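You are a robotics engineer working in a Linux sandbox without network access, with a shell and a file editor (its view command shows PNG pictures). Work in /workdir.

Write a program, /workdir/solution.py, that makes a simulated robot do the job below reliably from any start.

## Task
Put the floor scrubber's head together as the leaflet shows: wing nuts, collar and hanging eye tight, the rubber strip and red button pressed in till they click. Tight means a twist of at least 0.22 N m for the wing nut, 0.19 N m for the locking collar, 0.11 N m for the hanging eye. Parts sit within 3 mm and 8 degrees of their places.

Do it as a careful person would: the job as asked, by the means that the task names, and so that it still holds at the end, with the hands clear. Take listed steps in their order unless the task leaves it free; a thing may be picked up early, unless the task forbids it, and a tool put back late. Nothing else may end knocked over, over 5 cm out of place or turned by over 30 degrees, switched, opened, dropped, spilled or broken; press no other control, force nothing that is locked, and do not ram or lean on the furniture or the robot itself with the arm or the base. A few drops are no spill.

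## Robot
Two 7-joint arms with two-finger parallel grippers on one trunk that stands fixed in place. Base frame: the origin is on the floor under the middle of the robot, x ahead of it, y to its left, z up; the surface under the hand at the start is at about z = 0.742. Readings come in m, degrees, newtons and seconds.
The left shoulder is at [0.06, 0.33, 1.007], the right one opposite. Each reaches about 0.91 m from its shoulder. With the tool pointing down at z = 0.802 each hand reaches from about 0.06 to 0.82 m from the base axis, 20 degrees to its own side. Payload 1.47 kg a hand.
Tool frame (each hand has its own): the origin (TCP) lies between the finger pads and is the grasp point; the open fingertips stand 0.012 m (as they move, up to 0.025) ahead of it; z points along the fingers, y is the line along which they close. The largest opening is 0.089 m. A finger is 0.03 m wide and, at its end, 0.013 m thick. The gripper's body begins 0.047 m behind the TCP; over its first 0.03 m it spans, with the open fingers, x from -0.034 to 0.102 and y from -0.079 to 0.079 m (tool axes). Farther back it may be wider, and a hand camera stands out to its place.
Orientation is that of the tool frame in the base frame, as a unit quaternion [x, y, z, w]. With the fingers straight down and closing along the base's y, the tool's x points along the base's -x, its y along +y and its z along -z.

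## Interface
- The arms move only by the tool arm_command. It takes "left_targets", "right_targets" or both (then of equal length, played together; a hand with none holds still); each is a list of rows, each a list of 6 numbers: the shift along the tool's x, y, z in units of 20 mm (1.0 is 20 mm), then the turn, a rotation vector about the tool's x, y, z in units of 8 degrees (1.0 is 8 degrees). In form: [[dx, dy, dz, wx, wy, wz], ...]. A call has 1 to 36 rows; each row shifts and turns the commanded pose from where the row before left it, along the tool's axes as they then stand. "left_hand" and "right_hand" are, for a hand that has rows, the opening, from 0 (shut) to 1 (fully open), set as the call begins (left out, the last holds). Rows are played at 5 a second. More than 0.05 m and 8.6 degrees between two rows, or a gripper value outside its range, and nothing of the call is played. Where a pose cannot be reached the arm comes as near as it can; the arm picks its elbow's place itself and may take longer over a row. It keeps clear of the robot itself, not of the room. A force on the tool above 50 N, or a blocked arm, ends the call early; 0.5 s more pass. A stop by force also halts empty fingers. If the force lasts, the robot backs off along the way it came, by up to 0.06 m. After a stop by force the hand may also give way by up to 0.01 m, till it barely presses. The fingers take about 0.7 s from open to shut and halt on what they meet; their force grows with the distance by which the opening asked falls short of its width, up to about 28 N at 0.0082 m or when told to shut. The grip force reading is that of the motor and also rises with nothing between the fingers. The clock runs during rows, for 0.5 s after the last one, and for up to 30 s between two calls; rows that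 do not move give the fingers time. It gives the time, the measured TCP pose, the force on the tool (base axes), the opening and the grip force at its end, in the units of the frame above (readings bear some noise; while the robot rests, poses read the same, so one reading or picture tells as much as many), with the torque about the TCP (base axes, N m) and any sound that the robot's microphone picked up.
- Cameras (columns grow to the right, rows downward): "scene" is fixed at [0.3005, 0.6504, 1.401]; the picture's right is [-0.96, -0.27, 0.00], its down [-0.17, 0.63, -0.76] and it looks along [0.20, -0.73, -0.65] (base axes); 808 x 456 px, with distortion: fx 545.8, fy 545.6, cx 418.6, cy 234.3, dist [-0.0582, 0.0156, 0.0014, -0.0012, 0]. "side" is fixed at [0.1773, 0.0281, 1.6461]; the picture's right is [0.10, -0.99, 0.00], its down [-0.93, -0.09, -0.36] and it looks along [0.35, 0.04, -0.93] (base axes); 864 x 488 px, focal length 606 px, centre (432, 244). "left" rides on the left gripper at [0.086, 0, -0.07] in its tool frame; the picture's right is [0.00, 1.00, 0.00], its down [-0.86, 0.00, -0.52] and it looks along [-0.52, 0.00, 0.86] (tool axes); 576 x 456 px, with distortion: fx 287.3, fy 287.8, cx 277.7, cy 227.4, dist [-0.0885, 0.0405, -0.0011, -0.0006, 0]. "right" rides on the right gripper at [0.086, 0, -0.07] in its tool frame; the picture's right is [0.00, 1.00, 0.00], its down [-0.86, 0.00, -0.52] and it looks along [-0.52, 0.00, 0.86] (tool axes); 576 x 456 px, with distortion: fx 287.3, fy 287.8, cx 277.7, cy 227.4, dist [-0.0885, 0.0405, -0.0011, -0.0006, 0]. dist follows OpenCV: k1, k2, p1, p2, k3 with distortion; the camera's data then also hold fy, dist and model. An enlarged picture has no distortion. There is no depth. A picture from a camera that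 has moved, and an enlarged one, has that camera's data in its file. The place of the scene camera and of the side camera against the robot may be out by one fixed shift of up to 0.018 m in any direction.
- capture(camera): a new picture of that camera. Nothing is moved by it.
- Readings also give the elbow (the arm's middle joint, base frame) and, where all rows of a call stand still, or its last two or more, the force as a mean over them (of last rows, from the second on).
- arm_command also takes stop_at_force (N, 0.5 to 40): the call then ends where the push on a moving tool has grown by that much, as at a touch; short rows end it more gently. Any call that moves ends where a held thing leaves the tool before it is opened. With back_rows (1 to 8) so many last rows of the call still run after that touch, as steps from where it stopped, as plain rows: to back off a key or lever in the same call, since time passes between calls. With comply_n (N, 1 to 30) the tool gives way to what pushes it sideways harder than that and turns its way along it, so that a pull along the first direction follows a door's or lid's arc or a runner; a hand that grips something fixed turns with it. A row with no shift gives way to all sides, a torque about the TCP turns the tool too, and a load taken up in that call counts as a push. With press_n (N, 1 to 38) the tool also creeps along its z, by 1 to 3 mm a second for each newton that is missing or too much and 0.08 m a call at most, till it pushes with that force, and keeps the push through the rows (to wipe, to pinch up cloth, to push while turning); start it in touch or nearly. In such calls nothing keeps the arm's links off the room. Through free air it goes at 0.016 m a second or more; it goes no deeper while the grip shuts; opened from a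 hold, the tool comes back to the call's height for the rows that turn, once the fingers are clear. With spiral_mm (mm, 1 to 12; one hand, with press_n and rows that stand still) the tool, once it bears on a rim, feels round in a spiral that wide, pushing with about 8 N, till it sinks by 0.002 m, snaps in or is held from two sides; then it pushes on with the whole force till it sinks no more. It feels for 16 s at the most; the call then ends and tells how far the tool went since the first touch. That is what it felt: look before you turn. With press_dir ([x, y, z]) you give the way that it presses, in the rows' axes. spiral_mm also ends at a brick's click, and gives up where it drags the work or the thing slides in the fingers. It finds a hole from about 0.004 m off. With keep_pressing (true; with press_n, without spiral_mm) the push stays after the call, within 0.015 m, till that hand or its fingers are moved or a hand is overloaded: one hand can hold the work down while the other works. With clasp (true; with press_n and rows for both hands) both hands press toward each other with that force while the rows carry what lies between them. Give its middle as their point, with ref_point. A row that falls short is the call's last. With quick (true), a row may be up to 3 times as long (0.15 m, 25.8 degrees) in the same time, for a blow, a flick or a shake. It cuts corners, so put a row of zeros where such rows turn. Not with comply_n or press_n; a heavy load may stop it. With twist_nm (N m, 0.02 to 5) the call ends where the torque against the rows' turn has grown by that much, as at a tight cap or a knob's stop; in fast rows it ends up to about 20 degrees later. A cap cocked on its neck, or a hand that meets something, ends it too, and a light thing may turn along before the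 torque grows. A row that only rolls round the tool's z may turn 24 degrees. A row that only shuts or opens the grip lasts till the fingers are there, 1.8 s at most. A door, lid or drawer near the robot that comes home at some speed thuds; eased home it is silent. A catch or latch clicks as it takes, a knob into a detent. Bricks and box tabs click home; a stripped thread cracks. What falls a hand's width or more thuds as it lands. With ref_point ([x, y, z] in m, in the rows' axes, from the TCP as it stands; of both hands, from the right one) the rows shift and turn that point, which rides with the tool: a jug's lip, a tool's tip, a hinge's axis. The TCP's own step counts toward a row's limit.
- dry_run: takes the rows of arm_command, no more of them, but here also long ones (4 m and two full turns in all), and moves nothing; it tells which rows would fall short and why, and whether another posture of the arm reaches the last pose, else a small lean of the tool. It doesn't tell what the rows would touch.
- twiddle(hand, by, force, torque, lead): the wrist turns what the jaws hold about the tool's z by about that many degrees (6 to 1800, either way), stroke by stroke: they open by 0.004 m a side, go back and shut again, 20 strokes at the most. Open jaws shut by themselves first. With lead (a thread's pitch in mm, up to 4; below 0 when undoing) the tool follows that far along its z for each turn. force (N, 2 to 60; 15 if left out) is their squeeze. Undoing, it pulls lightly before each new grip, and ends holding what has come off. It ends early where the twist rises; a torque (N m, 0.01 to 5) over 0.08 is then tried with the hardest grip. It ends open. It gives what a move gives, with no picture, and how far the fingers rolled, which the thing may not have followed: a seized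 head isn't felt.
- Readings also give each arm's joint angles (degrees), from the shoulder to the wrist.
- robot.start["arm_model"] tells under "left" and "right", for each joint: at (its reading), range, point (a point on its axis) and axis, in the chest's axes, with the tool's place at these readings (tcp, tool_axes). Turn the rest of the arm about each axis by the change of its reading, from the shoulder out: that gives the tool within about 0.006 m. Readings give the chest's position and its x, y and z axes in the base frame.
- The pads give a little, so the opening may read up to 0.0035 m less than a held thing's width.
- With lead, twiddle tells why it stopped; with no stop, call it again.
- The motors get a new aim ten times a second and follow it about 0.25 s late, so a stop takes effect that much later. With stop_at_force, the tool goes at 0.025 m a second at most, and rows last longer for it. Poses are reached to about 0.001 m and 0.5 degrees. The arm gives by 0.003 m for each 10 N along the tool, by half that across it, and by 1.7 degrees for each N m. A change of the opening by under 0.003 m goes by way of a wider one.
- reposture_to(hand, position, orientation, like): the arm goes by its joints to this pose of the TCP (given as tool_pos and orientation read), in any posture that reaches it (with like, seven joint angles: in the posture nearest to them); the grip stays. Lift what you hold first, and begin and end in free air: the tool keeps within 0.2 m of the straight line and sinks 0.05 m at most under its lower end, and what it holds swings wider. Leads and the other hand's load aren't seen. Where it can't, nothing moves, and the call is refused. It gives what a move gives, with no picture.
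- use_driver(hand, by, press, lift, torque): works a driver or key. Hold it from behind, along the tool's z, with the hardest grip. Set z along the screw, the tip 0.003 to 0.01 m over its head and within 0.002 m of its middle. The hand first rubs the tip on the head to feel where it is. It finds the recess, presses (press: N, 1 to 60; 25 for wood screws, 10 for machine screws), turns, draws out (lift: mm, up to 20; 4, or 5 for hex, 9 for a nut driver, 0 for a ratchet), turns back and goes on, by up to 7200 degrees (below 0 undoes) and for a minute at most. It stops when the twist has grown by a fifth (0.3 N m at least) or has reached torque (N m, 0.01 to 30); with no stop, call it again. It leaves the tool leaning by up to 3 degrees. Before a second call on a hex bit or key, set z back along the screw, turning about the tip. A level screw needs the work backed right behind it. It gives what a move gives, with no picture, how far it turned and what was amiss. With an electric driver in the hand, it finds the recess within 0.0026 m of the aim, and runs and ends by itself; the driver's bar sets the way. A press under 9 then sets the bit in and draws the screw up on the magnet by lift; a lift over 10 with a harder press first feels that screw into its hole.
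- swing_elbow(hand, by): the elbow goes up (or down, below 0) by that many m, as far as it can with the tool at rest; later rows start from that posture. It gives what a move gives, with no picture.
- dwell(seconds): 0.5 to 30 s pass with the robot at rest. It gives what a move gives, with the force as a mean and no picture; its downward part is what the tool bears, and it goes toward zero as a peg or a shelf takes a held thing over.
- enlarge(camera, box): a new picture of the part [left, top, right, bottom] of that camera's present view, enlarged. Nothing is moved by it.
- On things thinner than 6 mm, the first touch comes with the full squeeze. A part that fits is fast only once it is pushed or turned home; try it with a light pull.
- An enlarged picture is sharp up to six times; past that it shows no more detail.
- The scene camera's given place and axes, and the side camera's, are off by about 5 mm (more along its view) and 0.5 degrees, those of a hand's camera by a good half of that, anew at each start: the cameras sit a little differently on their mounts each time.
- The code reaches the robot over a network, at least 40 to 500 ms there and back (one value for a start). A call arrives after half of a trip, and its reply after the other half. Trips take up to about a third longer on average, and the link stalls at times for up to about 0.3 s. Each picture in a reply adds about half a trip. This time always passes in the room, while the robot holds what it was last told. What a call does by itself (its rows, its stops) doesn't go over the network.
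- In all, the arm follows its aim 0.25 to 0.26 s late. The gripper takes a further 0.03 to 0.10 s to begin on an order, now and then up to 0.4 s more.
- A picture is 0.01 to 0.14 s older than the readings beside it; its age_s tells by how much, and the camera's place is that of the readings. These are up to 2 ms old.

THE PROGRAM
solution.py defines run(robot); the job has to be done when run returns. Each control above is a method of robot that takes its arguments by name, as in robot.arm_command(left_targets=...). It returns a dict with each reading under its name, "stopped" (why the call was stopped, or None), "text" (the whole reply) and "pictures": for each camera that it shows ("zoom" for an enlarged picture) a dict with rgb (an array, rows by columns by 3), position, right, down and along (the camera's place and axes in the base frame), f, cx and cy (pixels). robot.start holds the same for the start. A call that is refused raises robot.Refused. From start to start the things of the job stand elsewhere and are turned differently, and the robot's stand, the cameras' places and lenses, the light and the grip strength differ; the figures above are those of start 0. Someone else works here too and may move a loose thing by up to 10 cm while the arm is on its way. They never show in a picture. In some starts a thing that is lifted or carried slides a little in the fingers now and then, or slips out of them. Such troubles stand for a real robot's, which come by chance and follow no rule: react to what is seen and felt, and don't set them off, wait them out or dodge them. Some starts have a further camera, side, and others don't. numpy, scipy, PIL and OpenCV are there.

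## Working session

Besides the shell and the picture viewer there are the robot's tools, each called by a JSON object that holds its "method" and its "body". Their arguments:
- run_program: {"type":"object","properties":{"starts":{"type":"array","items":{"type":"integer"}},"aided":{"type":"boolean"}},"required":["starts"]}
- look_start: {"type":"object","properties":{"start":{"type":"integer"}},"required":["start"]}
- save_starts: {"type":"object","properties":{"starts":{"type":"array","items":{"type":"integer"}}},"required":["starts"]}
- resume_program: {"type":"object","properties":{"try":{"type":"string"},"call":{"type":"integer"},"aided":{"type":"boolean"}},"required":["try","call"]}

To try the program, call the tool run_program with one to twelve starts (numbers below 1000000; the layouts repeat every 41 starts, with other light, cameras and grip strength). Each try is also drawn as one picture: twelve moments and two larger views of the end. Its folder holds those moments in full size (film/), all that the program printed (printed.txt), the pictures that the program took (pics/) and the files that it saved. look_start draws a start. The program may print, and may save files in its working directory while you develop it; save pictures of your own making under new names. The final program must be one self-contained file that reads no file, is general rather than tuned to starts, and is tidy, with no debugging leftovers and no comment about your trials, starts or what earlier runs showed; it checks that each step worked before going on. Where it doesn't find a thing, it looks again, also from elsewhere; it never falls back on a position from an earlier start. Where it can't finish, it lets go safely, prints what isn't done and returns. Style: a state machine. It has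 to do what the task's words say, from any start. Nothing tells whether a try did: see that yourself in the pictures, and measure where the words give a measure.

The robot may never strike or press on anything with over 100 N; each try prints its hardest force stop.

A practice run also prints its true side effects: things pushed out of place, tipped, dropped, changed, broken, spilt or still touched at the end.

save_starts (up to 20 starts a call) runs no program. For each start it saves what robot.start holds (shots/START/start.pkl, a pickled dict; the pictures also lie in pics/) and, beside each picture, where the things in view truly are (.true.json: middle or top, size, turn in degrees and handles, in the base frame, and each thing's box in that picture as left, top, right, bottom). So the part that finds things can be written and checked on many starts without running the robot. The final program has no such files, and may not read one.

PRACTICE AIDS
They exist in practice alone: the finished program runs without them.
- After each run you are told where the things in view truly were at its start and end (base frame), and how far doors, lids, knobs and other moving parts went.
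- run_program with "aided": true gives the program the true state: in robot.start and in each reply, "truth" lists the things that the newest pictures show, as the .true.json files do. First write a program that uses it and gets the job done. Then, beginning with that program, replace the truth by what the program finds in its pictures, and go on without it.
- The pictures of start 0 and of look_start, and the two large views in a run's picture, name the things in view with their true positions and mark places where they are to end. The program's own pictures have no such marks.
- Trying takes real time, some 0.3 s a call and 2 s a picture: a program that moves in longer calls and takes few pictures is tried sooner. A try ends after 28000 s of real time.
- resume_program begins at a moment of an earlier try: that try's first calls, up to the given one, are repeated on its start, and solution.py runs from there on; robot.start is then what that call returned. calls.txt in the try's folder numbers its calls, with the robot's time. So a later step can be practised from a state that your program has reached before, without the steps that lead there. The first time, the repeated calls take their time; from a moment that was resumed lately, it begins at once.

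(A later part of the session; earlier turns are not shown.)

```bash
cd /workdir && cat src/p50_parts.py src/p60_plan.py
```

```text
# ---------------------------------------------------------------- the leaflet's parts (mm)

# A way of pinching a part: the point between the pads, the tool's axes, the width there,
# how far behind the fingertips and towards the camera the point best lies, how poor a choice it is,
# and how far from the pads' middle the point may lie.
Pinch = namedtuple('Pinch', 'point axes width depth across cost reach', defaults=(0, 0, 12.5))
# A thread's pitch, the twist that is aimed at (N m), and how the part is turned: the fingertips' height on it,
# its width there, and the opening with which the fingers can turn back around it.
Thread = namedtuple('Thread', 'pitch twist tips width opening')

ANY_TURN, HALF_TURNS = range(0, 360, 15), (0, 180)
ACROSS, ALONG, END_TO_END = DOWNWARD, turn(Z, 90) @ DOWNWARD, turn(X, 90)


class Grasp:
    """The tool's frame on a part, leaning about the line along which the fingers close (above 0, camera up)."""

    def __init__(self, pinch, lean, across, depth):
        self.point, self.width = np.array(pinch.point) * MM, pinch.width * MM
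        self.opening = self.width + 7 * MM
        R = pinch.axes @ turn(Y, lean)
        self.tool = Pose(self.point - R @ [across * MM, 0, fingertip(self.width) - depth * MM], R)
        self.cost = (pinch.cost + max(lean / 10, -lean / 7) + ((across - pinch.across) / 6) ** 2
                     + 4 * (1 - depth / pinch.depth))

    def closes_freely(self, shape):
        """Whether the pads meet nothing of the shape before they are shut to this width."""
        q = self.tool.inv(shape.points)
        between = q[(np.abs(q[:, 0]) < 16.5 * MM) & (q[:, 2] < fingertip(self.width) + 1 * MM)]
        return np.abs(between[:, 1]).max(initial=0) < self.width / 2 + 0.7 * MM


def grasps(pinches, leans=(0, 8, 16, 24, 33, 42, 50, 57)):
    """All grasps that the pinches allow, best first."""
    return sorted((Grasp(pinch, lean, across, depth) for pinch in pinches for lean in {*leans, *np.negative(leans)}
                   for across in (0, 5, -5, 9, -9, 12.5, -12.5) if abs(across) <= pinch.reach
                   for depth in {pinch.depth, min(pinch.depth, 5), 2.5}),
                  key=lambda grasp: grasp.cost)


def grasps_from_above(part):
    """Grasps with the fingers pointing about straight down, by those pinches that close level as the part lies."""
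    down, pinches = -part.lying.R[2], {}
    for pinch, yaw, side in itertools.product(part.pinches, part.alike, (1, -1)):
        point, closing = turn(Z, yaw) @ pinch.point, side * turn(Z, yaw) @ pinch.axes[:, 1]
        if abs(closing @ down) < 0.25:
            along = unit(down - (down @ closing) * closing)
            axes = np.transpose([np.cross(closing, along), closing, along])
            pinches[tuple(np.r_[point, closing].round(2))] = pinch._replace(point=point, axes=axes, depth=5, across=0)
    return [grasp for grasp in grasps(pinches.values(), (0, 16, 33)) if grasp.closes_freely(part.shape)]


class Part:
    """A part with its place on the block, and how far it has got.

    `heights` are those of its foot over the block's top: where it meets its seat, where it is safely in,
    where it comes to rest, and where it is home. `lying` is its pose while it is loose, and `seated` its pose
    on the block once it is in. It is `engaged` once turning or pressing has begun, and `fast` when that is over.
    `spares` are pinches that only serve to move it to a better place.
    """

    def __init__(self, kind, place, heights, pinches, alike=ANY_TURN, seatings=ANY_TURN, spares=(), base=None,
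                 thread=None, pressed_at=()):
        self.kind, self.shape, self.name = kind, kind.shape, kind.name
        self.place, self.base = Pose(np.r_[place, 0] * MM), base
        self.entry, self.enough, self.rest, self.home = np.array(heights) * MM
        self.alike, self.seatings = alike, seatings
        self.thread, self.pressed_at = thread, [np.array(point) * MM for point in pressed_at]
        self.grasps, self.pinches = grasps(pinches), [*pinches, *spares]
        self.lying = self.seated = None
        self.engaged = self.clicked = self.fast = self.done = False

    @property
    def sunken(self):
        """Whether it lies so low between the boards that leaning fingers cannot get hold of it."""
        foot, middle = self.lying(self.shape.corners)[:, 2].min(), self.lying(self.shape.centre)[2]
        return foot < BOARD_LEVEL - 2 * MM and middle < BOARD_LEVEL + 3 * MM

    @property
    def seat(self):
        """The frame under its axis on the block's top, in the block's frame."""
        if self.base:
            return Pose(self.base.seated.p * [1, 1, 0], turn(Z, heading(self.base.seated.R[:, 0])))
        return self.place


def leaflet():
    """The parts in the order of the leaflet."""
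    plate = Part(PLATE_KIND, (0, -7), (20.1, 6, 0, 0),
                 [Pinch((0, 0, 32), turn(Z, yaw) @ ACROSS, 31, 12) for yaw in range(0, 180, 30)],
                 HALF_TURNS, HALF_TURNS)
    nuts = [Part(NUT_KIND, stud, (20.1, 16.5, 12, 5),
                 [Pinch((0, 0, 14), ALONG, 33.8, 8), Pinch((0, 0, 17.5), ALONG, 33.4, 3, cost=6),
                  Pinch((0, 0, 15.5), ACROSS, 2.8, 4.5, 5, 4), Pinch((0, 0, 17), ACROSS, 2.8, 3.5, 5, 6)], HALF_TURNS,
                 spares=[Pinch((0, 0, 9.75), END_TO_END, 20.4, 5, cost=6, reach=0),
                         Pinch((-4.7, 0, 9.3), turn(Y, 38.2) @ ALONG, 29.6, 5, cost=8)],
                 thread=Thread(1.0, 0.33, 5, 11.8, 40))
            for stud in STUDS]
    collet = Part(COLLET_KIND, (0, -7), (44, 39, 35.5, 32), [Pinch((0, 0, 12), ACROSS, 30.4, 3)],
                  spares=[Pinch((0, 0, 10.35), END_TO_END, 20.7, 5, cost=3)], base=plate)
    collar = Part(COLLAR_KIND, (0, -7), (53, 47, 44, 35),
                  [Pinch((0, 0, 11), ACROSS, 39.5, 7), Pinch((0, 0, 17), ACROSS, 39.5, 4, cost=3)],
                  spares=[Pinch((0, 0, 11), END_TO_END, 22, 5)], base=plate, thread=Thread(3.0, 0.275, 6, 39.5, 48))
    eye = Part(EYE_KIND, EYE_HOLE, (0, -3.3, -5, -9),
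               [Pinch(EYE_RING, ALONG, 25.5, 6.5), Pinch(EYE_RING, ACROSS, 4.6, 6.5, 9, 6)], HALF_TURNS,
               spares=[Pinch((0, 0, 3.5), ALONG, 4.2, 5, cost=-2)]
               + [Pinch(EYE_RING, turn(Y, off) @ ALONG, 25.5, 5, cost=abs(off) / 20) for off in (-45, -22, 22, 45)],
               thread=Thread(1.5, 0.16, 17, 4.6, 34))
    button = Part(BUTTON_KIND, BUTTON_HOLE, (0, -5.3, -7.3, -8),
                  [Pinch((0, 0, 13), ACROSS, 17.8, 3.5), Pinch((0, 0, 15.3), ACROSS, 17.8, 2.5, cost=6)],
                  spares=[Pinch((0, 0, 9), END_TO_END, 18, 5, cost=3)], pressed_at=[(0, 0, 18)])
    strip = Part(STRIP_KIND, (0, SLOT_Y), (0, -3, -10, -10),
                 [Pinch((-x, 0, z), turn(Z, yaw) @ ACROSS, 6, 4.5, cost=abs(x - 36) / 4 + (z - 20.5) / 2 + yaw / 90)
                  for x in (36, 43) for z in (20.5, 23.5) for yaw in (0, 180)], HALF_TURNS, HALF_TURNS,
                 pressed_at=[(36, 0, 32), (-36, 0, 32)])
    return [plate, *nuts, collet, collar, eye, button, strip]


# The strip goes in tipped by these angles; its leading corner is that far down when its foot meets the slot's rim.
STRIP_PITCH, STRIP_ROLL, STRIP_TOUCH = 6, 10, -1.0


def strip_by_corner(side, along, aside, height, pitch, roll):
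    """The strip over its slot, tipped so that one corner leads; that corner's place is given from its own end place."""
    corner = np.array([-100, side * 2.9, 0])
    return (Pose((corner + [along, side * aside, height]) * MM, turn(Y, -pitch) @ turn(X, -side * roll))
            @ Pose(-corner * MM))


# ---------------------------------------------------------------- where things are

class Room:
    """The boxes that a hand has to keep clear of."""

    def __init__(self, boxes):
        self.axes = np.float32(np.hstack([frame.R for frame, _, _ in boxes]))
        self.origins = np.float32(np.concatenate([frame.p @ frame.R for frame, _, _ in boxes]))
        self.rounding = np.float32([rounding for _, _, rounding in boxes])[:, None]
        self.cores = np.float32([half - [rounding, rounding, 0] for _, half, rounding in boxes])[..., None]

    def gaps(self, points):
        """The distance of the nearest point from each box."""
        q = np.abs(self.axes.T @ np.float32(points).T - self.origins[:, None]).reshape(len(self.cores), 3, -1)
        q = np.maximum(q - self.cores, 0) ** 2
        return np.sqrt((np.maximum(np.sqrt(q[:, 0] + q[:, 1]) - self.rounding, 0) ** 2 + q[:, 2]).min(1))

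    def crowding(self, points):
        """A cost for passing close by things; infinite for a touch."""
        gaps = self.gaps(points)
        return np.inf if gaps.min() < 0.4 * MM else float(6 * (np.maximum(1 - gaps / (7 * MM), 0) ** 2).sum())


class World:
    """What has been seen of the board, the block and the parts."""

    def __init__(self, arms):
        self.arms, self.parts = arms, leaflet()
        self.board = self.block = None

    def seat(self, part):
        return self.block @ part.seat

    def assembly(self, without=None):
        """The parts on the block, as (shape, pose) pairs."""
        return [(part.shape, self.block @ part.seated) for part in self.parts if part.seated and part is not without]

    def loose(self, without=None):
        return [(part.shape, part.lying) for part in self.parts if part.lying and part is not without]

    def solids(self, without=None):
        """All that can hide something."""
        held = [(arm.load.shape, arm.pose @ arm.load.pose) for arm in self.arms if arm.load]
        return [(BLOCK, self.block)] + self.assembly(without) + self.loose(without) + held

    def assembly_boxes(self, without=None):
        return [piece for shape, pose in self.assembly(without) for piece in moved(shape.boxes, pose)]

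    def boxes(self, without=None, block=True):
        """The ground first, then all that stands on it; the block with its parts may be left out."""
        boxes = moved(GROUND, self.board, -1.5 * MM) + moved(HOLDERS, self.board, 1 * MM)
        boxes += moved(LEAFLETS + OTHER_JOBS, self.board, 4 * MM)
        boxes += [piece for shape, pose in self.loose(without) for piece in moved(shape.boxes, pose, 1.2 * MM)]
        return boxes + moved(BLOCK.boxes, self.block) + self.assembly_boxes(without) if block else boxes

    def room(self, arm, without=None):
        """The room for one arm, with the other hand in it."""
        other = self.arms[arm is self.arms[0]]
        return Room(self.boxes(without) + moved(hand_boxes(other.width), other.pose, 3 * MM))


# ---------------------------------------------------------------- choosing how to do things

HOVER, BACKSTROKE_LIFT = 0.035, 0.006
NUDGE, NUDGE_GAP = 0.025, 0.005

# `start` is the turn of the part about its axis under which the grasp holds, and an outward tilt of the hand.
Carry = namedtuple('Carry', 'cost arm grasp start goal')
# A part's end pose, poses through which it passes, and the side on which it leads into a seat (None if it is no seat).
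Goal = namedtuple('Goal', 'pose passes side')
Screwing = namedtuple('Screwing', 'cost worker holder hold opening axis last_spin')


def lifted(tool, height):
    """The tool raised along its pads, so that the fingers slide off what lies between them."""
    closing = tool.R[:, 1]
    return tool.shifted(height * unit(Z - closing[2] * closing))


def easiest(arm, room, grasp, choices):
    """Of (cost, label, frames of the tool) the one with the least strain and crowding, as (cost, label)."""
    costs = [cost + max(arm.strain(tool, HOVER) + 8 * abs(tool.R[2, 1]) for tool in tools)
             for cost, _, tools in choices]
    least, dots = (np.inf, None), hand_dots(round(grasp.width, 3), round(grasp.opening, 3))
    for k in np.argsort(costs):
        _, label, tools = choices[k]
        if costs[k] >= least[0] - 0.2:
            break
        cost = costs[k] + max(room.crowding(arm.reaching(tool, dots)) for tool in tools)
        least = min(least, (cost, label), key=lambda option: option[0])
    return least


def seat_goals(part):
    """The ways in which the part can go into its seat, in the block's frame."""
    seats = [part.seat.spun(yaw) for yaw in part.seatings]
    deep = Pose((part.enough - 1 * MM) * Z)
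    if part.shape is STRIP:
        return [Goal(seat, [seat @ deep, seat @ strip_by_corner(side, 4, 0, -1, STRIP_PITCH, STRIP_ROLL)], side)
                for seat in seats for side in (1, -1)]
    return [Goal(seat, [seat @ deep], 0) for seat in seats]


def picking_frame(arm, lying, grasp, start):
    """The tool's frame for a grasp. On a lying part that is rolled a little, the fingers close level and lower."""
    yaw, tilt = start
    pose = lying.spun(yaw)
    tool, point = pose @ grasp.tool, pose(grasp.point)
    closing = tool.R[:, 1]
    if abs(pose.axis[2]) < 0.5 and abs(closing[2]) < 0.27:
        tool = tool.turned(swing(closing, unit(closing * [1, 1, 0])), point)
        tool = tool.shifted(-0.2 * grasp.width * abs(closing[2]) * Z)
    return tool.turned(swing(-Z, arm.leaning(point, tilt)), point) if tilt else tool


def carries(world, lying, part, choice, turns, goals, frame, placings):
    """Ways of taking a part that lies so to one of the goals in a frame, with a choice of grasps; easiest first.

    `placings` keeps what has been worked out about these goals.
    """
    room, ready = Room(world.boxes(without=part)), []
    starts = list(itertools.product(turns, (0, 4) if turns is HALF_TURNS else (0,)))
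    for grasp, arm in itertools.product(choice, world.arms):
        while ready and ready[0][0] + ready[0][-1].grasp.cost < 2 * grasp.cost + 2:
            yield heapq.heappop(ready)[-1]
        if placings.get((arm, grasp), (0,))[0] == np.inf:
            continue
        picking, start = easiest(arm, room, grasp, [(start[1] / 2, start, [picking_frame(arm, lying, grasp, start)])
                                                    for start in starts])
        if picking == np.inf:
            continue
        if (arm, grasp) not in placings:
            ends = [(0, goal, [frame @ pose @ grasp.tool for pose in goal.passes]) for goal in goals]
            placings[arm, grasp] = easiest(arm, room, grasp, ends)
        placing, goal = placings[arm, grasp]
        cost = grasp.cost + picking + placing
        if cost < np.inf:
            heapq.heappush(ready, (cost, id(grasp), arm.side, Carry(cost, arm, grasp, start, goal)))
    while ready:
        yield heapq.heappop(ready)[-1]


def carries_to_seat(world, part, lying=None, placings=None):
    return carries(world, lying or part.lying, part, part.grasps, part.alike, seat_goals(part), world.block,
                   {} if placings is None else placings)


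def best_goal(world, part, way):
    """The way's goal, or a much easier one, now that the part sits in the fingers as it does."""
    arm, held = way.arm, way.arm.load.pose
    choices = [(4 * (goal is not way.goal), goal, [world.block @ pose @ held.inv for pose in goal.passes])
               for goal in [way.goal] + seat_goals(part)]
    return easiest(arm, Room(world.boxes(without=part)), way.grasp, choices)[1] or way.goal


def free_poses(world, part, attitudes):
    """Poses in which the part, turned in one of these ways, rests on a free patch of the board."""
    room = Room(world.boxes(without=part)[len(GROUND):])
    spots = [world.board((x, y, 0)) for x in (-0.075, -0.055, -0.035, 0.0) for y in np.arange(-0.2, 0.21, 0.02)]
    freedom = [min(room.gaps([spot + 5 * MM * Z]).min() - part.shape.radius, 0.03) - 0.03 * abs(spot[1]) - 0.1 * spot[0]
               for spot in spots]
    chosen = []
    for k in np.argsort(freedom)[::-1]:
        if len(chosen) < 3 and all(np.linalg.norm(spots[k] - spot) > 0.05 for spot in chosen):
            chosen.append(spots[k])
    poses = [resting(part.shape, R, BOARD_LEVEL).shifted(spot * [1, 1, 0]) for spot in chosen for R in attitudes]
    return [pose for pose in poses if room.gaps(pose(part.shape.dots)).min() > 4 * MM]


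def stopovers(world, part):
    """Poses in which the part could be set down, the most upright first."""
    now = angle(part.lying.axis, Z)
    return [pose for tilt, _ in part.kind.ways if tilt < now + 25 and (tilt or now < 45 or part.shape is not EYE)
            for pose in free_poses(world, part, [turn(Z, yaw) @ turn(X, tilt) for yaw in
                                                 (-90, -45, -135)[:1 if part.kind.round and not tilt else 3]])]


def put_back(world, part, way, origin):
    """Where to set the held part down: where it lay, else on a free patch, as it lay or else as it hangs."""
    held = way.arm.load.pose
    attitudes = (5 + 20 * (part.shape is STRIP), origin.R), (30, DOWNWARD @ held.R)
    poses = [(0, origin)] + [(cost, pose) for cost, R in attitudes
                             for pose in free_poses(world, part, [turn(Z, yaw) @ R for yaw in range(0, 360, 30)])]
    choices = [(cost, pose, [lifted(pose @ held.inv, 2 * MM)]) for cost, pose in poses]
    return easiest(way.arm, Room(world.boxes(without=part)), way.grasp, choices)[1] or origin


def detours(world, part):
    """Ways of taking the part to a stopover: to those from which it can reach its seat first, then to any other."""
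    from_above, onward, others = grasps_from_above(part), {}, []

    def ways_to(pose):
        drop = 4 * MM * (angle(pose.axis, Z) > 45)
        goals = [Goal(pose.spun(yaw), [pose.spun(yaw).shifted(drop * Z)], None) for yaw in part.alike]
        ways = [carry for choice, turns in ((part.grasps, part.alike), (from_above, [0]))
                for carry in itertools.islice(carries(world, part.lying, part, choice, turns, goals, Pose(), {}), 2)]
        return sorted(ways, key=lambda carry: carry.cost)

    for pose in stopovers(world, part):
        if next(carries_to_seat(world, part, pose, onward), None):
            yield from ways_to(pose)
        else:
            others.append(pose)
    for pose in others:
        yield from ways_to(pose)


def nudges(world, part):
    """Ways of sliding a loose part inward to more room with shut fingers: (cost, arm, start, shift), easiest first."""
    boxes, hand = world.boxes(without=part), hand_dots(0.0)
    room, things, itself = Room(boxes), Room(boxes[len(GROUND):]), Room(moved(part.shape.boxes, part.lying, NUDGE_GAP))
    middle, dots = part.lying(part.shape.centre), part.lying(part.shape.corners)
    foot, options = dots[:, 2].min(), []
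    levels = (TABLE_LEVEL, BOARD_LEVEL) if foot < BOARD_LEVEL + 0.02 else ()
    for yaw, level in itertools.product(range(0, 360, 20), levels):
        way = turn(Z, yaw)[:, 0]
        before, after = (np.abs(world.board.inv(middle + share * NUDGE * way)[:2]) for share in (0, 1))
        ends = [np.maximum(dots + share * NUDGE * way, [-1, -1, level]) for share in (0.6, 1)]
        if np.any(after > np.maximum(before + 3 * MM, [0.085, 0.2])) or room.gaps(np.concatenate(ends)).min() == 0:
            continue
        cramped = max(0.02 - things.gaps(ends[1]).min(), 0) / (3 * MM) + max(level - foot, 0) / MM + 30 * after[1]
        for arm, quarter, lean in itertools.product(world.arms, range(0, 360, 90), (0, 10)):
            start = Pose(middle, swing(-Z, arm.leaning(middle, lean)) @ turn(Z, yaw + quarter) @ DOWNWARD)
            start = start.shifted((level + 1.2 * MM - start(hand)[:, 2].min()) * Z)
            cost = cramped + arm.strain(start, HOVER) + lean / 3
            if cost < np.inf:
                start = start.shifted(-way * (part.shape.radius + 0.04))
                while itself.gaps(start(hand) + 2 * MM * way).min() > 0 and (middle - start.p) @ way > 0:
                    start = start.shifted(2 * MM * way)
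                shift = (NUDGE + NUDGE_GAP) * way
                cost += max(room.crowding(start(hand) + share * shift) for share in (0, 0.5, 1))
                options.append((cost + arm.strain(start.shifted(shift), HOVER), arm, start, shift))
    return sorted((option for option in options if option[0] < np.inf), key=lambda option: option[0])


def elbow_room(world, part):
    """A place for the block a little further from the part, and the cost of taking the part to its seat then."""
    away = -np.sign(world.block.inv(part.lying(part.shape.centre))[1]) * world.block.R[:, 1]
    trial = copy.copy(world)
    trial.block = world.block.shifted(0.02 * away)
    dots = trial.block(BLOCK.dots[BLOCK.dots[:, 2] < 0])
    if part.lying.p[2] > BOARD_LEVEL + 0.03 or Room(world.boxes(block=False)[len(GROUND):]).gaps(dots).min() < 4 * MM:
        return None, np.inf
    carry = next(carries_to_seat(trial, part), None)
    return trial.block, carry.cost if carry else np.inf


def holds(world, arm):
    """How the arm can steady the block by its nearer end: (cost, frame on the block, opening), easiest first."""
    end = Pose().spun(0 if arm.sign * world.block.R[1, 0] > 0 else 180)
    room, options = Room(world.boxes(block=False) + world.assembly_boxes()), []
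    for x, (lean, spin) in itertools.product((122, 130, 112), [(57, 0), (50, 0), (43, 0), (36, 0), (28, 0), (28, 180)]):
        ways = []
        for z, opening in itertools.product((-2, 5, 11), (0.072, 0.066)):
            hold = end @ Pose((x * MM, 0, z * MM), turn(Y, lean) @ DOWNWARD).spun(spin)
            tool = world.block @ hold
            cost = arm.strain(tool, HOVER) + abs(x - 122) / 10 + (z + 2) / 5 + abs(lean - 43) / 10 + (opening < 0.07)
            ways.append((cost + room.crowding(arm.reaching(tool, hand_dots(opening))), hold, opening))
        options.append(min(ways, key=lambda way: way[0]))
    return sorted((option for option in options if option[0] < np.inf), key=lambda option: option[0])


def turning_frame(arm, part, foot, spin, axis):
    """The tool with its fingertips on the axis of a threaded part whose foot is at that point."""
    return arm.frame(foot + part.thread.tips * MM * Z - fingertip(part.thread.width * MM) * axis, spin, axis)


def screwings(world, part):
    """Ways of turning a part by half turns with one hand while the other steadies the block, easiest first."""
    foot, opened = world.seat(part)(part.home * Z), hand_dots(part.thread.opening * MM)
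    dots = np.r_[hand_dots(part.thread.width * MM), opened - BACKSTROKE_LIFT * Z]
    room, spins, options = Room(world.boxes(without=part)), np.arange(-145, 146, 10), []
    for worker, holder in (world.arms, world.arms[::-1]):
        helps = [way for way in holds(world, holder)[:9] if np.linalg.norm(way[1].p - part.seat.p) > 0.1]
        for lean in (0, 3, 6, 9, 12) if helps else ():
            axis = worker.leaning(foot, lean)
            tools = [turning_frame(worker, part, foot, spin, axis) for spin in spins]
            costs = [worker.strain(tool, HOVER) + room.crowding(tool(dots)) for tool in tools]
            descents = [room.crowding(tool(opened)) for tool in tools[18:]]
            for holding, hold, opening in helps:
                hand = Room(moved(hand_boxes(0.058), world.block @ hold, 5 * MM))
                beside = [cost + hand.crowding(tool(dots)) if cost < np.inf else cost
                          for cost, tool in zip(costs, tools)]
                strokes = sliding_window_view(beside, 19).max(1) + descents
                options.append(Screwing(holding + strokes.min() + lean / 2, worker, holder, hold, opening, axis,
                                        spins[strokes.argmin()]))
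    return sorted((option for option in options if option.cost < np.inf), key=lambda option: option.cost)


def pressings(world, part, point):
    """Frames in which shut fingers can press on a point of a seated part, easiest first."""
    spot, options = (world.block @ part.seated)(point), []
    room = Room(world.boxes(without=part))
    for arm, spin, lean in itertools.product(world.arms, range(-135, 136, 15), (0, 8, 16, 24)):
        axis = arm.leaning(spot, lean)
        tool = arm.frame(spot - fingertip(0) * axis, spin, axis)
        cost = arm.strain(tool, HOVER) + lean / 4 + 3 * np.linalg.norm(spot - arm.aim.p)
        if cost < np.inf:
            options.append((cost + room.crowding(arm.reaching(tool, hand_dots(0.0)) - 2 * MM * Z), arm, tool))
    return sorted((option for option in options if option[0] < np.inf), key=lambda option: option[0])


def viewpoint(world, arms, points, without=None, seen=(), distance=0.07, spins=range(-135, 136, 15)):
    """The arm and frame from which the points show best, from another side than from the places in `seen`."""
    middle, options = points.mean(0), []
    for arm, spin, lean, further in itertools.product(arms, spins, (0, 15, 30), (0, 0.03, 0.06)):
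        R = arm.frame(middle, spin, arm.leaning(middle, lean)).R
        tool = Pose(middle - R @ [0.012, 0, distance + further], R)
        sight = tool(arm.mount.p) - middle
        cost = (arm.strain(tool) + lean / 15 + further / 0.02 + max(0, angle(sight, Z) - 38) / 6
                + abs(spin - arm.spin(arm.aim)) / 120 + 3 * np.linalg.norm(tool.p - arm.aim.p)
                + sum(max(0, 42 - angle(sight, eye - middle)) / 4 for eye in seen))
        options.append((cost, arm, tool))
    room, solids, least = Room(world.boxes()), world.solids(without), (np.inf, None, None)
    for cost, arm, tool in sorted(options, key=lambda option: option[0]):
        if cost >= least[0]:
            break
        if room.gaps(arm.reaching(tool, arm.dots(LOOKING_OPENING))).min() > 15 * MM:
            eye = tool(arm.mount.p)
            hidden = np.any([shape.hides(pose.inv(eye), pose.inv(points)) for shape, pose in solids], axis=0)
            least = min(least, (cost + 12 * hidden.mean(), arm, tool), key=lambda option: option[0])
    if least[0] == np.inf:
        raise Setback('no hand can get a close view', lost=True)
    return least[1:]


def clear_way(world, arm, goal, opening=None, without=None):
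    """Frames that lead up, across and down to the goal, as low as keeps the hand clear of everything."""
    if not world.board:
        return arm.route(goal)
    room, dots = world.room(arm, without), np.r_[arm.dots(), arm.dots(opening)]
    needed = min(15 * MM, *(0.7 * room.gaps(arm.reaching(end, dots)).min() for end in (arm.aim, goal)))
    far = np.linalg.norm((goal.p - arm.aim.p)[:2]) > 0.03

    def rise(end, level, within_reach):
        height = max(level - end.p[2], 0)
        return [within_reach(end.shifted(h * Z)) for h in np.linspace(0, height, int(height / HOVER) + 2)[1:]]

    gaps = sorted({needed, min(needed, 6 * MM), min(needed, 2.5 * MM)}, reverse=True)
    levels = np.arange(0.85 if far else 0.8, 1.15, 0.02)
    for gap, means, level in itertools.product(gaps, (arm.drawn_in, arm.leant_out), levels):
        frames = arm.route(*rise(arm.aim, level, means), *rise(goal, level, means)[::-1], goal)
        steps = (a.towards(b, share) for a, b in zip((arm.aim, *frames), frames)
                 for share in np.linspace(0, 1, len(rows_between(a, b, 0.015)) + 1)[1:])
        if all(room.gaps(arm.reaching(tool, dots)).min() >= gap for tool in steps):
            return frames
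    raise Setback(f'the {arm.side} hand has no clear way', lost=True)
```

```bash
cd /workdir && awk '/LOOK hanging eye/{f=1} f' runs/042_start103/dev.txt | cut -c1-210 | head -175
```

```text
[948s real 2624 sim 1033 c495] LOOK hanging eye
      part #63 q0.65 [591.46 -85.98 753.2 ] yaw -91.2 tilt 101.5 err[0.76 0.37 0.61] tt100
[959s real 2644 sim 1039 c499] PLAN hanging eye
[959s real 2650 sim 1039 c500] PICK hanging eye
      left cost 25.5 w25.5 point in tool [-5.   -0.   22.37] lean -50 picklean 51 spin 39 (180, 0) side 0
      feel 3 free off [-0.01  0.14  0.01] F [0.2 1.3 2.4] 
      feel 2.5 free off [-1.11 -0.06  1.01] F [1.9 0.1 3.1] 
      left j [ 46.3  39.4   0.8 105.3 -99.4  34.8 133.1] p [552.7 -85.2 771.2] aimgap 1.5 F [1.9 0.1 3.1]
      right j [-13.6  10.8  -8.3  92.    1.7  77.2  -1. ] p [ 558.2 -520.6 1038.7] aimgap 0.3 F [-0.2  1.1  0.4]
hanging eye, pick: the fingers met something on the way down
[976s real 2657 sim 1045 c506] RECOVER hanging eye
[978s real 2658 sim 1046 c507] SURVEY hanging eye
      reposture_to left [ -0.8  11.5 -22.6] [-19.4  11.2  -1.6]
      survey block q0.49 [695.01 131.35 796.09] yaw -89.6 tilt 0.0
[1011s real 2749 sim 1079 c535] SORT hanging eye
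      STRIP #64 q0.42 moved [-0.27 -0.37] 0.02
      hanging eye [591.65 -86.55 752.64] yaw -92.5 tilt 98.7 err[0.8  0.24 0.91] tt100
      red button [621.23 145.09 744.2 ] yaw -1.2 tilt 0.0 err[0.23 0.09 0.2 ] tt0
      rubber strip [759.2  189.54 744.  ] yaw 90.0 tilt 0.0 err[-0.8  -0.46  0.  ] tt0
[1011s real 2791 sim 1079 c535] CHOOSE hanging eye
[1011s real 2791 sim 1079 c535] LOOK hanging eye
      part #65 q0.66 [591.64 -86.27 751.01] yaw -91.3 tilt 98.7 err[ 0.79  0.14 -0.72] tt100
[1050s real 2822 sim 1101 c539] PLAN hanging eye
[1065s real 2839 sim 1110 c541] PICK hanging eye
      left cost 27.3 w25.5 point in tool [-12.5    0.    22.37] lean -42 picklean 57 spin 39 (180, 0) side 0
      feel 3 free off [-0.5  -0.08 -0.26] F [0.2 0.4 0. ] 
      feel 2.5 TOUCH off [-1.4   1.12  1.71] F [-0.2 -0.3  0.6] 
      grip w 0.0 ff 22.5
      left j [  24.9   43.9   28.5  107.6 -113.8   54.1  134.8] p [551.3 -86.2 771.4] aimgap 4.4 F [-3.5  0.   4.8]
      right j [-17.4  11.5  -3.9  90.9   0.9  77.6  -1. ] p [ 562.1 -520.6 1038.9] aimgap 0.1 F [-1.   1.1 -0.6]
hanging eye, pick: the fingers did not close on it as expected
[1079s real 2852 sim 1122 c547] RECOVER hanging eye
[1082s real 2855 sim 1124 c549] SURVEY hanging eye
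      reposture_to left [-33.6  11.   14.5] [-21.1  11.1   0.3]
      survey block q0.37 [694.91 131.4  796.21] yaw -89.5 tilt 0.0
[1115s real 2940 sim 1172 c579] SORT hanging eye
      STRIP #66 q0.51 moved [-0.37 -1.56] -0.02
      hanging eye [599.28 -86.52 750.8 ] yaw -87.6 tilt 98.7 err[ 0.44 -1.28 -0.93] tt99
      red button [621.38 144.74 743.87] yaw -1.2 tilt 0.0 err[ 0.38 -0.26 -0.13] tt0
      rubber strip [760.4  189.44 744.  ] yaw 89.9 tilt 0.0 err[ 0.4  -0.56  0.  ] tt0
[1115s real 2975 sim 1172 c579] CHOOSE hanging eye
[1115s real 2975 sim 1172 c579] LOOK hanging eye
      part #67 q0.66 [599.79 -86.43 751.67] yaw -90.5 tilt 98.7 err[ 0.93 -0.28 -0.06] tt99
[1154s real 3002 sim 1187 c583] PLAN hanging eye
[1166s real 3014 sim 1192 c585] PICK hanging eye
      left cost 26.6 w25.5 point in tool [-12.5    0.    22.37] lean -42 picklean 57 spin 39 (180, 0) side 0
      feel 3 free off [0.55 0.37 0.07] F [0.2 0.2 0.5] 
      feel 2.5 TOUCH off [0.35 0.27 1.14] F [ 0.1 -0.1  1.1] 
      grip w 25.6 ff 27.8
      hand #68 q0.67 d[-0.27 -0.12 -0.17] r[-0.28  1.8  -0.14] err[-0.13  0.41  0.26] tt99
[1182s real 3026 sim 1202 c593] CARRY hanging eye
      BLOCK #69 q0.72 moved [ 0.01 -0.96] -0.13
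      hand #70 q0.64 d[-0.02 -0.05  0.08] r[1.08 0.35 0.94] err[-0.52  0.06  0.06] tt42
      hand #71 q0.70 d[-0.01  0.19  0.04] r[ 2.   -0.15  2.6 ] err[-0.05  0.28  0.07] tt2
[1192s real 3040 sim 1214 c600] INSERT hanging eye
      feel 2 TOUCH off [0.43 0.09 3.25] F [-0.7  0.3  0.5] held [-0.4  -0.09 -2.45] yaw -0.2 tilt 0.1
      feel 5 TOUCH off [-0.27  0.79  3.45] F [ 0.9 -0.2  0.4] held [ 0.18 -0.71 -2.18] yaw 0.3 tilt 0.2
      hand #72 q0.66 d[-0.03  0.01 -0.03] r[ 1.62 -0.22  0.81] err[ 0.26 -0.63 -0.47] tt2
      feel 2 TOUCH off [ 0.33 -0.1   4.59] F [ 0.9  0.9 -0.4] held [-0.2  -0.02 -1.22] yaw -0.1 tilt 0.3
      feel 5 TOUCH off [ 0.23 -0.1   3.69] F [ 0.2 -0.5  0. ] held [-0.33  0.14 -1.97] yaw 0.1 tilt 0.2
      hand #73 q0.67 d[-0.    0.02 -0.01] r[ 0.97 -0.01  0.77] err[-0.18 -0.17 -0.03] tt2
      feel 2 TOUCH off [0.52 0.47 4.5 ] F [-0.7  0.2  0.3] held [-0.4  -0.07 -1.21] yaw -0.0 tilt 0.1
      feel 5 TOUCH off [0.72 0.77 3.6 ] F [-0.1  0.4  0.7] held [-0.6  -0.29 -2.05] yaw -0.1 tilt 0.2
      hand #74 q0.68 d[0.02 0.01 0.04] r[0.2  0.34 0.32] err[-0.03 -0.12 -0.42] tt2
      feel 2 TOUCH off [ 0.   -0.51  4.9 ] F [ 0.3  0.1 -0.3] held [ 0.39 -0.14 -0.97] yaw 0.0 tilt 0.4
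      hand #75 q0.67 d[-0.02 -0.01  0.  ] r[-0.13  0.13 -0.14] err[ 0.2  -0.61  0.12] tt2
      feel 2 TOUCH off [0.39 0.31 5.26] F [-0.5  0.4  0.9] held [-1.06 -0.02 -0.31] yaw 0.1 tilt 0.3
      hand #76 q0.68 d[-0.01  0.01  0.02] r[-0.01  0.03 -0.03] err[ 0.21  0.22 -0.13] tt2
      feel 2 TOUCH off [0.24 0.9  3.67] F [0.1 0.2 0.1] held [ 0.15 -0.55 -2.06] yaw 0.2 tilt 0.3
      feel 5 TOUCH off [0.34 1.   3.57] F [ 0.5 -0.4  0.1] held [ 0.49 -0.47 -2.07] yaw -0.3 tilt 0.2
      hand #77 q0.67 d[-0.02  0.    0.01] r[-0.02  0.01 -0.12] err[ 0.19 -0.61 -0.45] tt2
      feel 2 TOUCH off [-0.29  0.18  3.68] F [ 0.9 -0.9  0.3] held [-0.06 -1.06 -2.02] yaw 0.2 tilt 0.1
      feel 5 TOUCH off [-0.19  0.18  3.68] F [-0.9  0.9  1. ] held [-0.16 -1.06 -2.02] yaw 0.2 tilt 0.1
      hand #78 q0.68 d[-0.02  0.01  0.03] r[-0.03  0.09  0.04] err[ 0.5  -0.73  0.14] tt2
      feel 2 TOUCH off [-0.11 -1.03  5.91] F [0.8 0.  0.8] held [-0.22  1.96  0.24] yaw -0.2 tilt 0.1
      hand #79 q0.68 d[-0.   -0.01  0.01] r[-0.25 -0.04 -0.05] err[-0.38  0.19  0.2 ] tt2
      feel 2 TOUCH off [1.13 0.02 3.68] F [ 0.1 -1.   0.6] held [-0.19 -0.32 -1.96] yaw 0.0 tilt 0.1
      feel 5 TOUCH off [ 0.13 -0.08  3.68] F [1.7 0.2 1. ] held [ 0.85 -0.28 -2.01] yaw 0.1 tilt 0.0
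      hand #80 q0.69 d[-0.02  0.    0.01] r[-0.06 -0.02  0.02] err[ 0.72 -0.8   0.06] tt2
      feel 2 TOUCH off [0.07 0.02 5.78] F [-0.5  1.   0.9] held [-1.18 -0.45  0.09] yaw 0.1 tilt 0.0
      hand #81 q0.68 d[-0.01  0.    0.01] r[-0.01 -0.03 -0.01] err[ 0.43 -0.22 -0.04] tt2
      feel 2 TOUCH off [0.01 0.04 5.87] F [-0.6 -0.4  0.1] held [0.62 1.08 0.18] yaw -0.3 tilt 0.0
      hand #82 q0.68 d[-0.02  0.    0.  ] r[ 0.1  -0.05 -0.09] err[-0.28 -0.54 -0.13] tt2
      feel 2 TOUCH off [ 0.02 -0.76  3.76] F [ 0.   0.5 -0.2] held [ 0.32 -0.43 -1.93] yaw 0.2 tilt 0.1
      feel 5 TOUCH off [-0.28 -0.56  3.76] F [ 0.5 -0.7  0.5] held [ 0.61 -0.63 -1.93] yaw 0.2 tilt 0.1
      hand #83 q0.69 d[-0.01 -0.    0.02] r[ 0.11  0.05 -0.28] err[ 0.09 -0.46  0.06] tt2
      feel 2 TOUCH off [-0.14 -0.63  5.67] F [-0.5 -0.3  0.6] held [-0.91  1.52  0.15] yaw -0.2 tilt 0.4
      hand #84 q0.69 d[-0.02  0.   -0.  ] r[-0.22 -0.1  -0.01] err[ 0.53 -0.59 -0.08] tt2
      feel 2 TOUCH off [0.49 0.   4.75] F [0.4 0.7 0. ] held [ 0.85  0.2  -1.03] yaw -0.1 tilt 0.3
      feel 5 TOUCH off [0.79 0.1  3.75] F [-0.1 -0.4  0.3] held [ 0.63  0.2  -1.96] yaw -0.1 tilt 0.0
      hand #85 q0.68 d[-0.02 -0.    0.01] r[-0.21  0.19  0.09] err[-0.34 -0.14 -0.08] tt2
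      feel 2 TOUCH off [-0.25  0.06  5.44] F [-0.4  0.3  1.1] held [-0.48 -1.16 -0.21] yaw -0.0 tilt 0.2
      hand #86 q0.69 d[-0.02 -0.01  0.  ] r[-0.1  -0.   -0.04] err[ 0.45 -0.79 -0.07] tt2
      feel 2 TOUCH off [ 0.41 -0.09  6.15] F [-0.6  1.5 -1.4] held [-0.75  1.45  0.36] yaw 0.1 tilt 0.3
      hand #87 q0.68 d[-0.01 -0.    0.02] r[-0.09  0.12 -0.1 ] err[ 0.01 -0.66 -0.24] tt2
      feel 2 TOUCH off [ 0.16 -0.    4.99] F [ 0.3 -0.1  0.4] held [ 1.2  -0.98 -0.71] yaw -0.2 tilt 0.2
      hand #88 q0.68 d[-0.02 -0.    0.  ] r[-0.02 -0.03 -0.09] err[ 0.21 -0.99  0.13] tt2
      feel 2 TOUCH off [ 0.34 -1.01  5.99] F [0.3 0.  1. ] held [-2.3   0.98  0.36] yaw 0.4 tilt 0.4
      hand #89 q0.68 d[-0.02  0.01 -0.01] r[-0.11 -0.19 -0.15] err[-0.35 -0.63 -0.12] tt2
      left j [-39.9  48.3  42.4  90.8  18.   52.2  76.8] p [682.6 274.8 843.1] aimgap 0.1 F [-0.3 -0.1  0.1]
      right j [-19.8  11.3  -1.3  91.3   0.2  77.7  -0.4] p [ 559.7 -521.5 1038.1] aimgap 0.1 F [-1.2  0.6 -1.8]
hanging eye, insert: it does not go in
[1297s real 3179 sim 1324 c681] RECOVER hanging eye
      feel 3 free off [-0.23  0.81  0.12] F [-0.1  0.7 -0.2] held [ 71.18 202.93 -39.36] yaw -91.0 tilt 98.6
      feel 2 TOUCH off [0.71 1.96 7.36] F [0.2 0.  0. ] held [ 70.28 202.94 -43.06] yaw -91.0 tilt 98.6
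[1313s real 3192 sim 1336 c689] CHOOSE hanging eye
[1313s real 3192 sim 1336 c689] LOOK hanging eye
      reposture_to left [ 59.5  32.4 -47.1] [31.1 25.8 -3.5]
      part #90 q0.65 [616.69  43.9  752.24] yaw 85.8 tilt 98.7 err[0.88 0.2  0.51] tt99
[1326s real 3211 sim 1343 c695] PLAN hanging eye
[1326s real 3219 sim 1343 c696] PICK hanging eye
      left cost 20.5 w25.5 point in tool [-12.5    0.    22.37] lean -42 picklean 57 spin 24 (0, 0) side 0
      feel 3 free off [0.53 0.64 0.96] F [ 0.3 -0.1  0. ] 
      feel 2.5 TOUCH off [ 0.03 -0.06  0.24] F [0.3 1.  0.1] 
      grip w 25.6 ff 27.2
      hand #91 q0.63 d[-0.47 -0.12 -0.29] r[3.09 2.29 2.55] err[-0.5   0.44  0.61] tt99
[1349s real 3228 sim 1351 c704] CARRY hanging eye
      BLOCK #92 q0.75 moved [ 0.01 -0.4 ] 0.25
      hand #93 q0.62 d[-0.03  0.07  0.03] r[ 4.17 -0.2   3.21] err[ 0.41 -0.3   0.44] tt42
      hand #94 q0.64 d[0.07 0.07 0.12] r[-0.19  0.62  0.45] err[-0.13  1.15 -0.2 ] tt2
[1359s real 3244 sim 1361 c711] INSERT hanging eye
      feel 2 TOUCH off [0.7  0.96 5.25] F [-0.4  0.7  1.1] held [-0.75 -1.01 -0.49] yaw 0.2 tilt 0.1
      hand #95 q0.66 d[-0.04  0.01 -0.03] r[ 0.13 -0.02  0.21] err[-0.08  0.52 -0.46] tt3
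      feel 2 TOUCH off [-0.51  1.47  3.59] F [0.7 0.1 1.4] held [ 0.46 -1.48 -2.11] yaw 0.0 tilt 0.0
      feel 5 TOUCH off [-0.21  1.27  3.59] F [0.6 0.4 1.1] held [ 0.17 -1.28 -2.11] yaw 0.0 tilt 0.0
      hand #96 q0.66 d[-0.    0.01  0.01] r[-0.05 -0.01  0.01] err[-0.64  0.65 -0.45] tt3
      feel 2 TOUCH off [-0.18  0.36  5.98] F [-0.4  0.2  0.8] held [0.16 0.03 0.28] yaw 0.1 tilt 0.1
      hand #97 q0.66 d[-0.02  0.   -0.01] r[ 0.09 -0.01 -0.04] err[ 0.15  0.14 -0.03] tt3
      feel 2 TOUCH off [ 0.07 -0.59  6.2 ] F [0.4 0.3 0.4] held [0.29 0.15 0.5 ] yaw 0.0 tilt 0.0
      hand #98 q0.66 d[ 0.01 -0.01  0.03] r[-0.14  0.06 -0.13] err[0.15 0.33 0.34] tt3
      feel 2 TOUCH off [0.35 0.93 4.99] F [-0.7  0.5  1.1] held [-0.93 -0.82 -0.73] yaw -0.3 tilt 0.1
      hand #99 q0.66 d[-0.03  0.01 -0.02] r[ 0.03 -0.09 -0.08] err[0.35 0.11 0.17] tt3
      feel 2 TOUCH off [ 0.01 -0.45  5.99] F [ 0.  -0.3  0. ] held [0.62 0.88 0.3 ] yaw 0.2 tilt 0.1
      hand #100 q0.67 d[-0.   -0.01  0.01] r[-0.13 -0.09 -0.14] err[-0.74  0.95  0.35] tt3
      feel 2 TOUCH off [0.43 0.14 4.84] F [-0.6  0.3  0.6] held [-0.49 -0.93 -0.82] yaw -0.2 tilt 0.2
      hand #101 q0.66 d[-0.    0.    0.03] r[0.02 0.08 0.15] err[-0.33  0.33 -0.35] tt2
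      feel 2 TOUCH off [ 0.14 -0.25  6.06] F [0.1 0.5 1.1] held [-0.72  1.13  0.38] yaw 0.3 tilt 0.0
      hand #102 q0.66 d[-0.02 -0.    0.  ] r[-0.14  0.   -0.04] err[ 0.08  0.73 -0.36] tt3
      feel 2 TOUCH off [0.44 0.01 5.37] F [-0.4  0.8 -0.5] held [ 0.57 -0.4  -0.36] yaw -0.0 tilt 0.1
      hand #103 q0.67 d[-0.02  0.   -0.01] r[ 0.11 -0.03 -0.18] err[-0.23  0.71  0.06] tt3
      feel 2 TOUCH off [-0.39  0.21  5.18] F [0.  1.4 0. ] held [-0.84 -0.8  -0.62] yaw 0.3 tilt 0.3
      hand #104 q0.66 d[-0.   -0.    0.02] r[-0.2  -0.06 -0.1 ] err[-0.38  0.7   0.34] tt3
      feel 2 TOUCH off [ 0.95 -0.88  6.04] F [-0.2  0.   0.3] held [-0.33  2.08  0.41] yaw 0.0 tilt 0.3
      hand #105 q0.67 d[-0.01 -0.01 -0.  ] r[ 0.02 -0.09 -0.05] err[-0.14  1.15  0.43] tt2
      feel 2 TOUCH off [ 0.03 -0.38  3.61] F [0.  0.1 0.2] held [ 0.28 -0.95 -2.17] yaw 0.1 tilt 0.2
      feel 5 free off [ 0.23 -0.38  3.51] F [0.7 0.2 4.8] held [ 0.21 -0.8  -2.18] yaw -0.4 tilt 0.2
      hand #106 q0.67 d[-0.01 -0.    0.02] r[0.18 0.07 0.21] err[-0.17  0.79 -0.15] tt2
      feel 2 TOUCH off [0.1  0.27 6.03] F [1.1 0.6 1.1] held [-1.05  0.54  0.42] yaw -0.2 tilt 0.4
      hand #107 q0.66 d[-0.02  0.01  0.01] r[-0.12  0.14  0.05] err[-0.45  0.3  -0.01] tt3
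      feel 2 TOUCH off [0.28 0.39 5.39] F [ 0.3  0.4 -0.8] held [ 1.02 -0.24 -0.41] yaw -0.1 tilt 0.3
      hand #108 q0.67 d[-0.03 -0.   -0.01] r[-0.09 -0.06 -0.3 ] err[0.6  0.84 0.29] tt3
      feel 2 TOUCH off [-0.38 -0.43  3.79] F [-0.8  0.1 -0.3] held [-0.29 -0.71 -1.9 ] yaw 0.1 tilt 0.4
      feel 5 TOUCH off [ 0.02 -0.03  3.89] F [-0.2  0.9  0.5] held [-0.87 -0.94 -1.65] yaw -0.0 tilt 0.4
      hand #109 q0.67 d[-0.01 -0.    0.01] r[ 0.1  -0.13  0.08] err[0.16 0.79 0.  ] tt2
      feel 2 TOUCH off [-0.02  0.55  6.03] F [0.5 0.4 1. ] held [-0.37  0.79  0.24] yaw 0.4 tilt 0.2
      hand #110 q0.68 d[-0.01  0.    0.  ] r[-0.01 -0.03 -0.41] err[ 0.08  0.96 -0.49] tt2
      feel 2 TOUCH off [0.5  0.16 4.32] F [ 0.8  0.7 -0.2] held [ 0.55 -1.03 -1.27] yaw 0.2 tilt 0.3
      feel 5 TOUCH off [ 0.1  -0.14  4.02] F [ 0.7 -0.1  0.9] held [ 1.05 -0.83 -1.65] yaw -0.3 tilt 0.3
      hand #111 q0.67 d[-0.01 -0.    0.02] r[0.46 0.11 0.05] err[ 0.05 -0.    0.01] tt3
      feel 2 TOUCH off [ 0.69 -0.34  6.27] F [-0.2  0.  -0.1] held [-2.4   0.26  0.57] yaw 0.4 tilt 0.1
      hand #112 q0.68 d[-0.01  0.    0.  ] r[-0.47 -0.15  0.07] err[0.   0.5  0.34] tt3
      left j [  4.   39.4 -16.1  90.6  61.4  67.6  56. ] p [681.2 273.6 844.1] aimgap 0.1 F [-0.3  0.7  0. ]
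      right j [-19.8  11.3  -1.4  91.3   0.2  77.7  -0.4] p [ 559.6 -521.6 1038.1] aimgap 0.2 F [-0.6 -0.2  0. ]
hanging eye, insert: it does not go in
[1459s real 3374 sim 1465 c789] RECOVER hanging eye
      feel 3 free off [ 0.14  0.66 -0.25] F [ 0.3 -0.4 -0.3] held [ 70.62 203.58 -39.  ] yaw -94.7 tilt 98.9
      feel 2 TOUCH off [-0.27  2.38  8.53] F [-0.1  0.7 -0.1] held [ 71.22 203.48 -41.1 ] yaw -94.7 tilt 98.9
[1474s real 3386 sim 1476 c797] CHOOSE hanging eye
[1474s real 3386 sim 1476 c797] LOOK hanging eye
      reposture_to left [ 80.1  12.4 -41.6] [ 6.5 -1.5 17.1]
      part #113 q0.69 [615.88  43.72 752.96] yaw 83.0 tilt 100.2 err[1.2  0.66 0.74] tt99
[1490s real 3404 sim 1486 c803] PLAN hanging eye
      reposture_to left [-3.4 34.5 47.9] [25.7 27.6  1.5]
      reposture_to left [  1.   11.4 -24.9] [-18.2  11.3  -2.9]
[1516s real 3426 sim 1492 c811] PICK hanging eye
```

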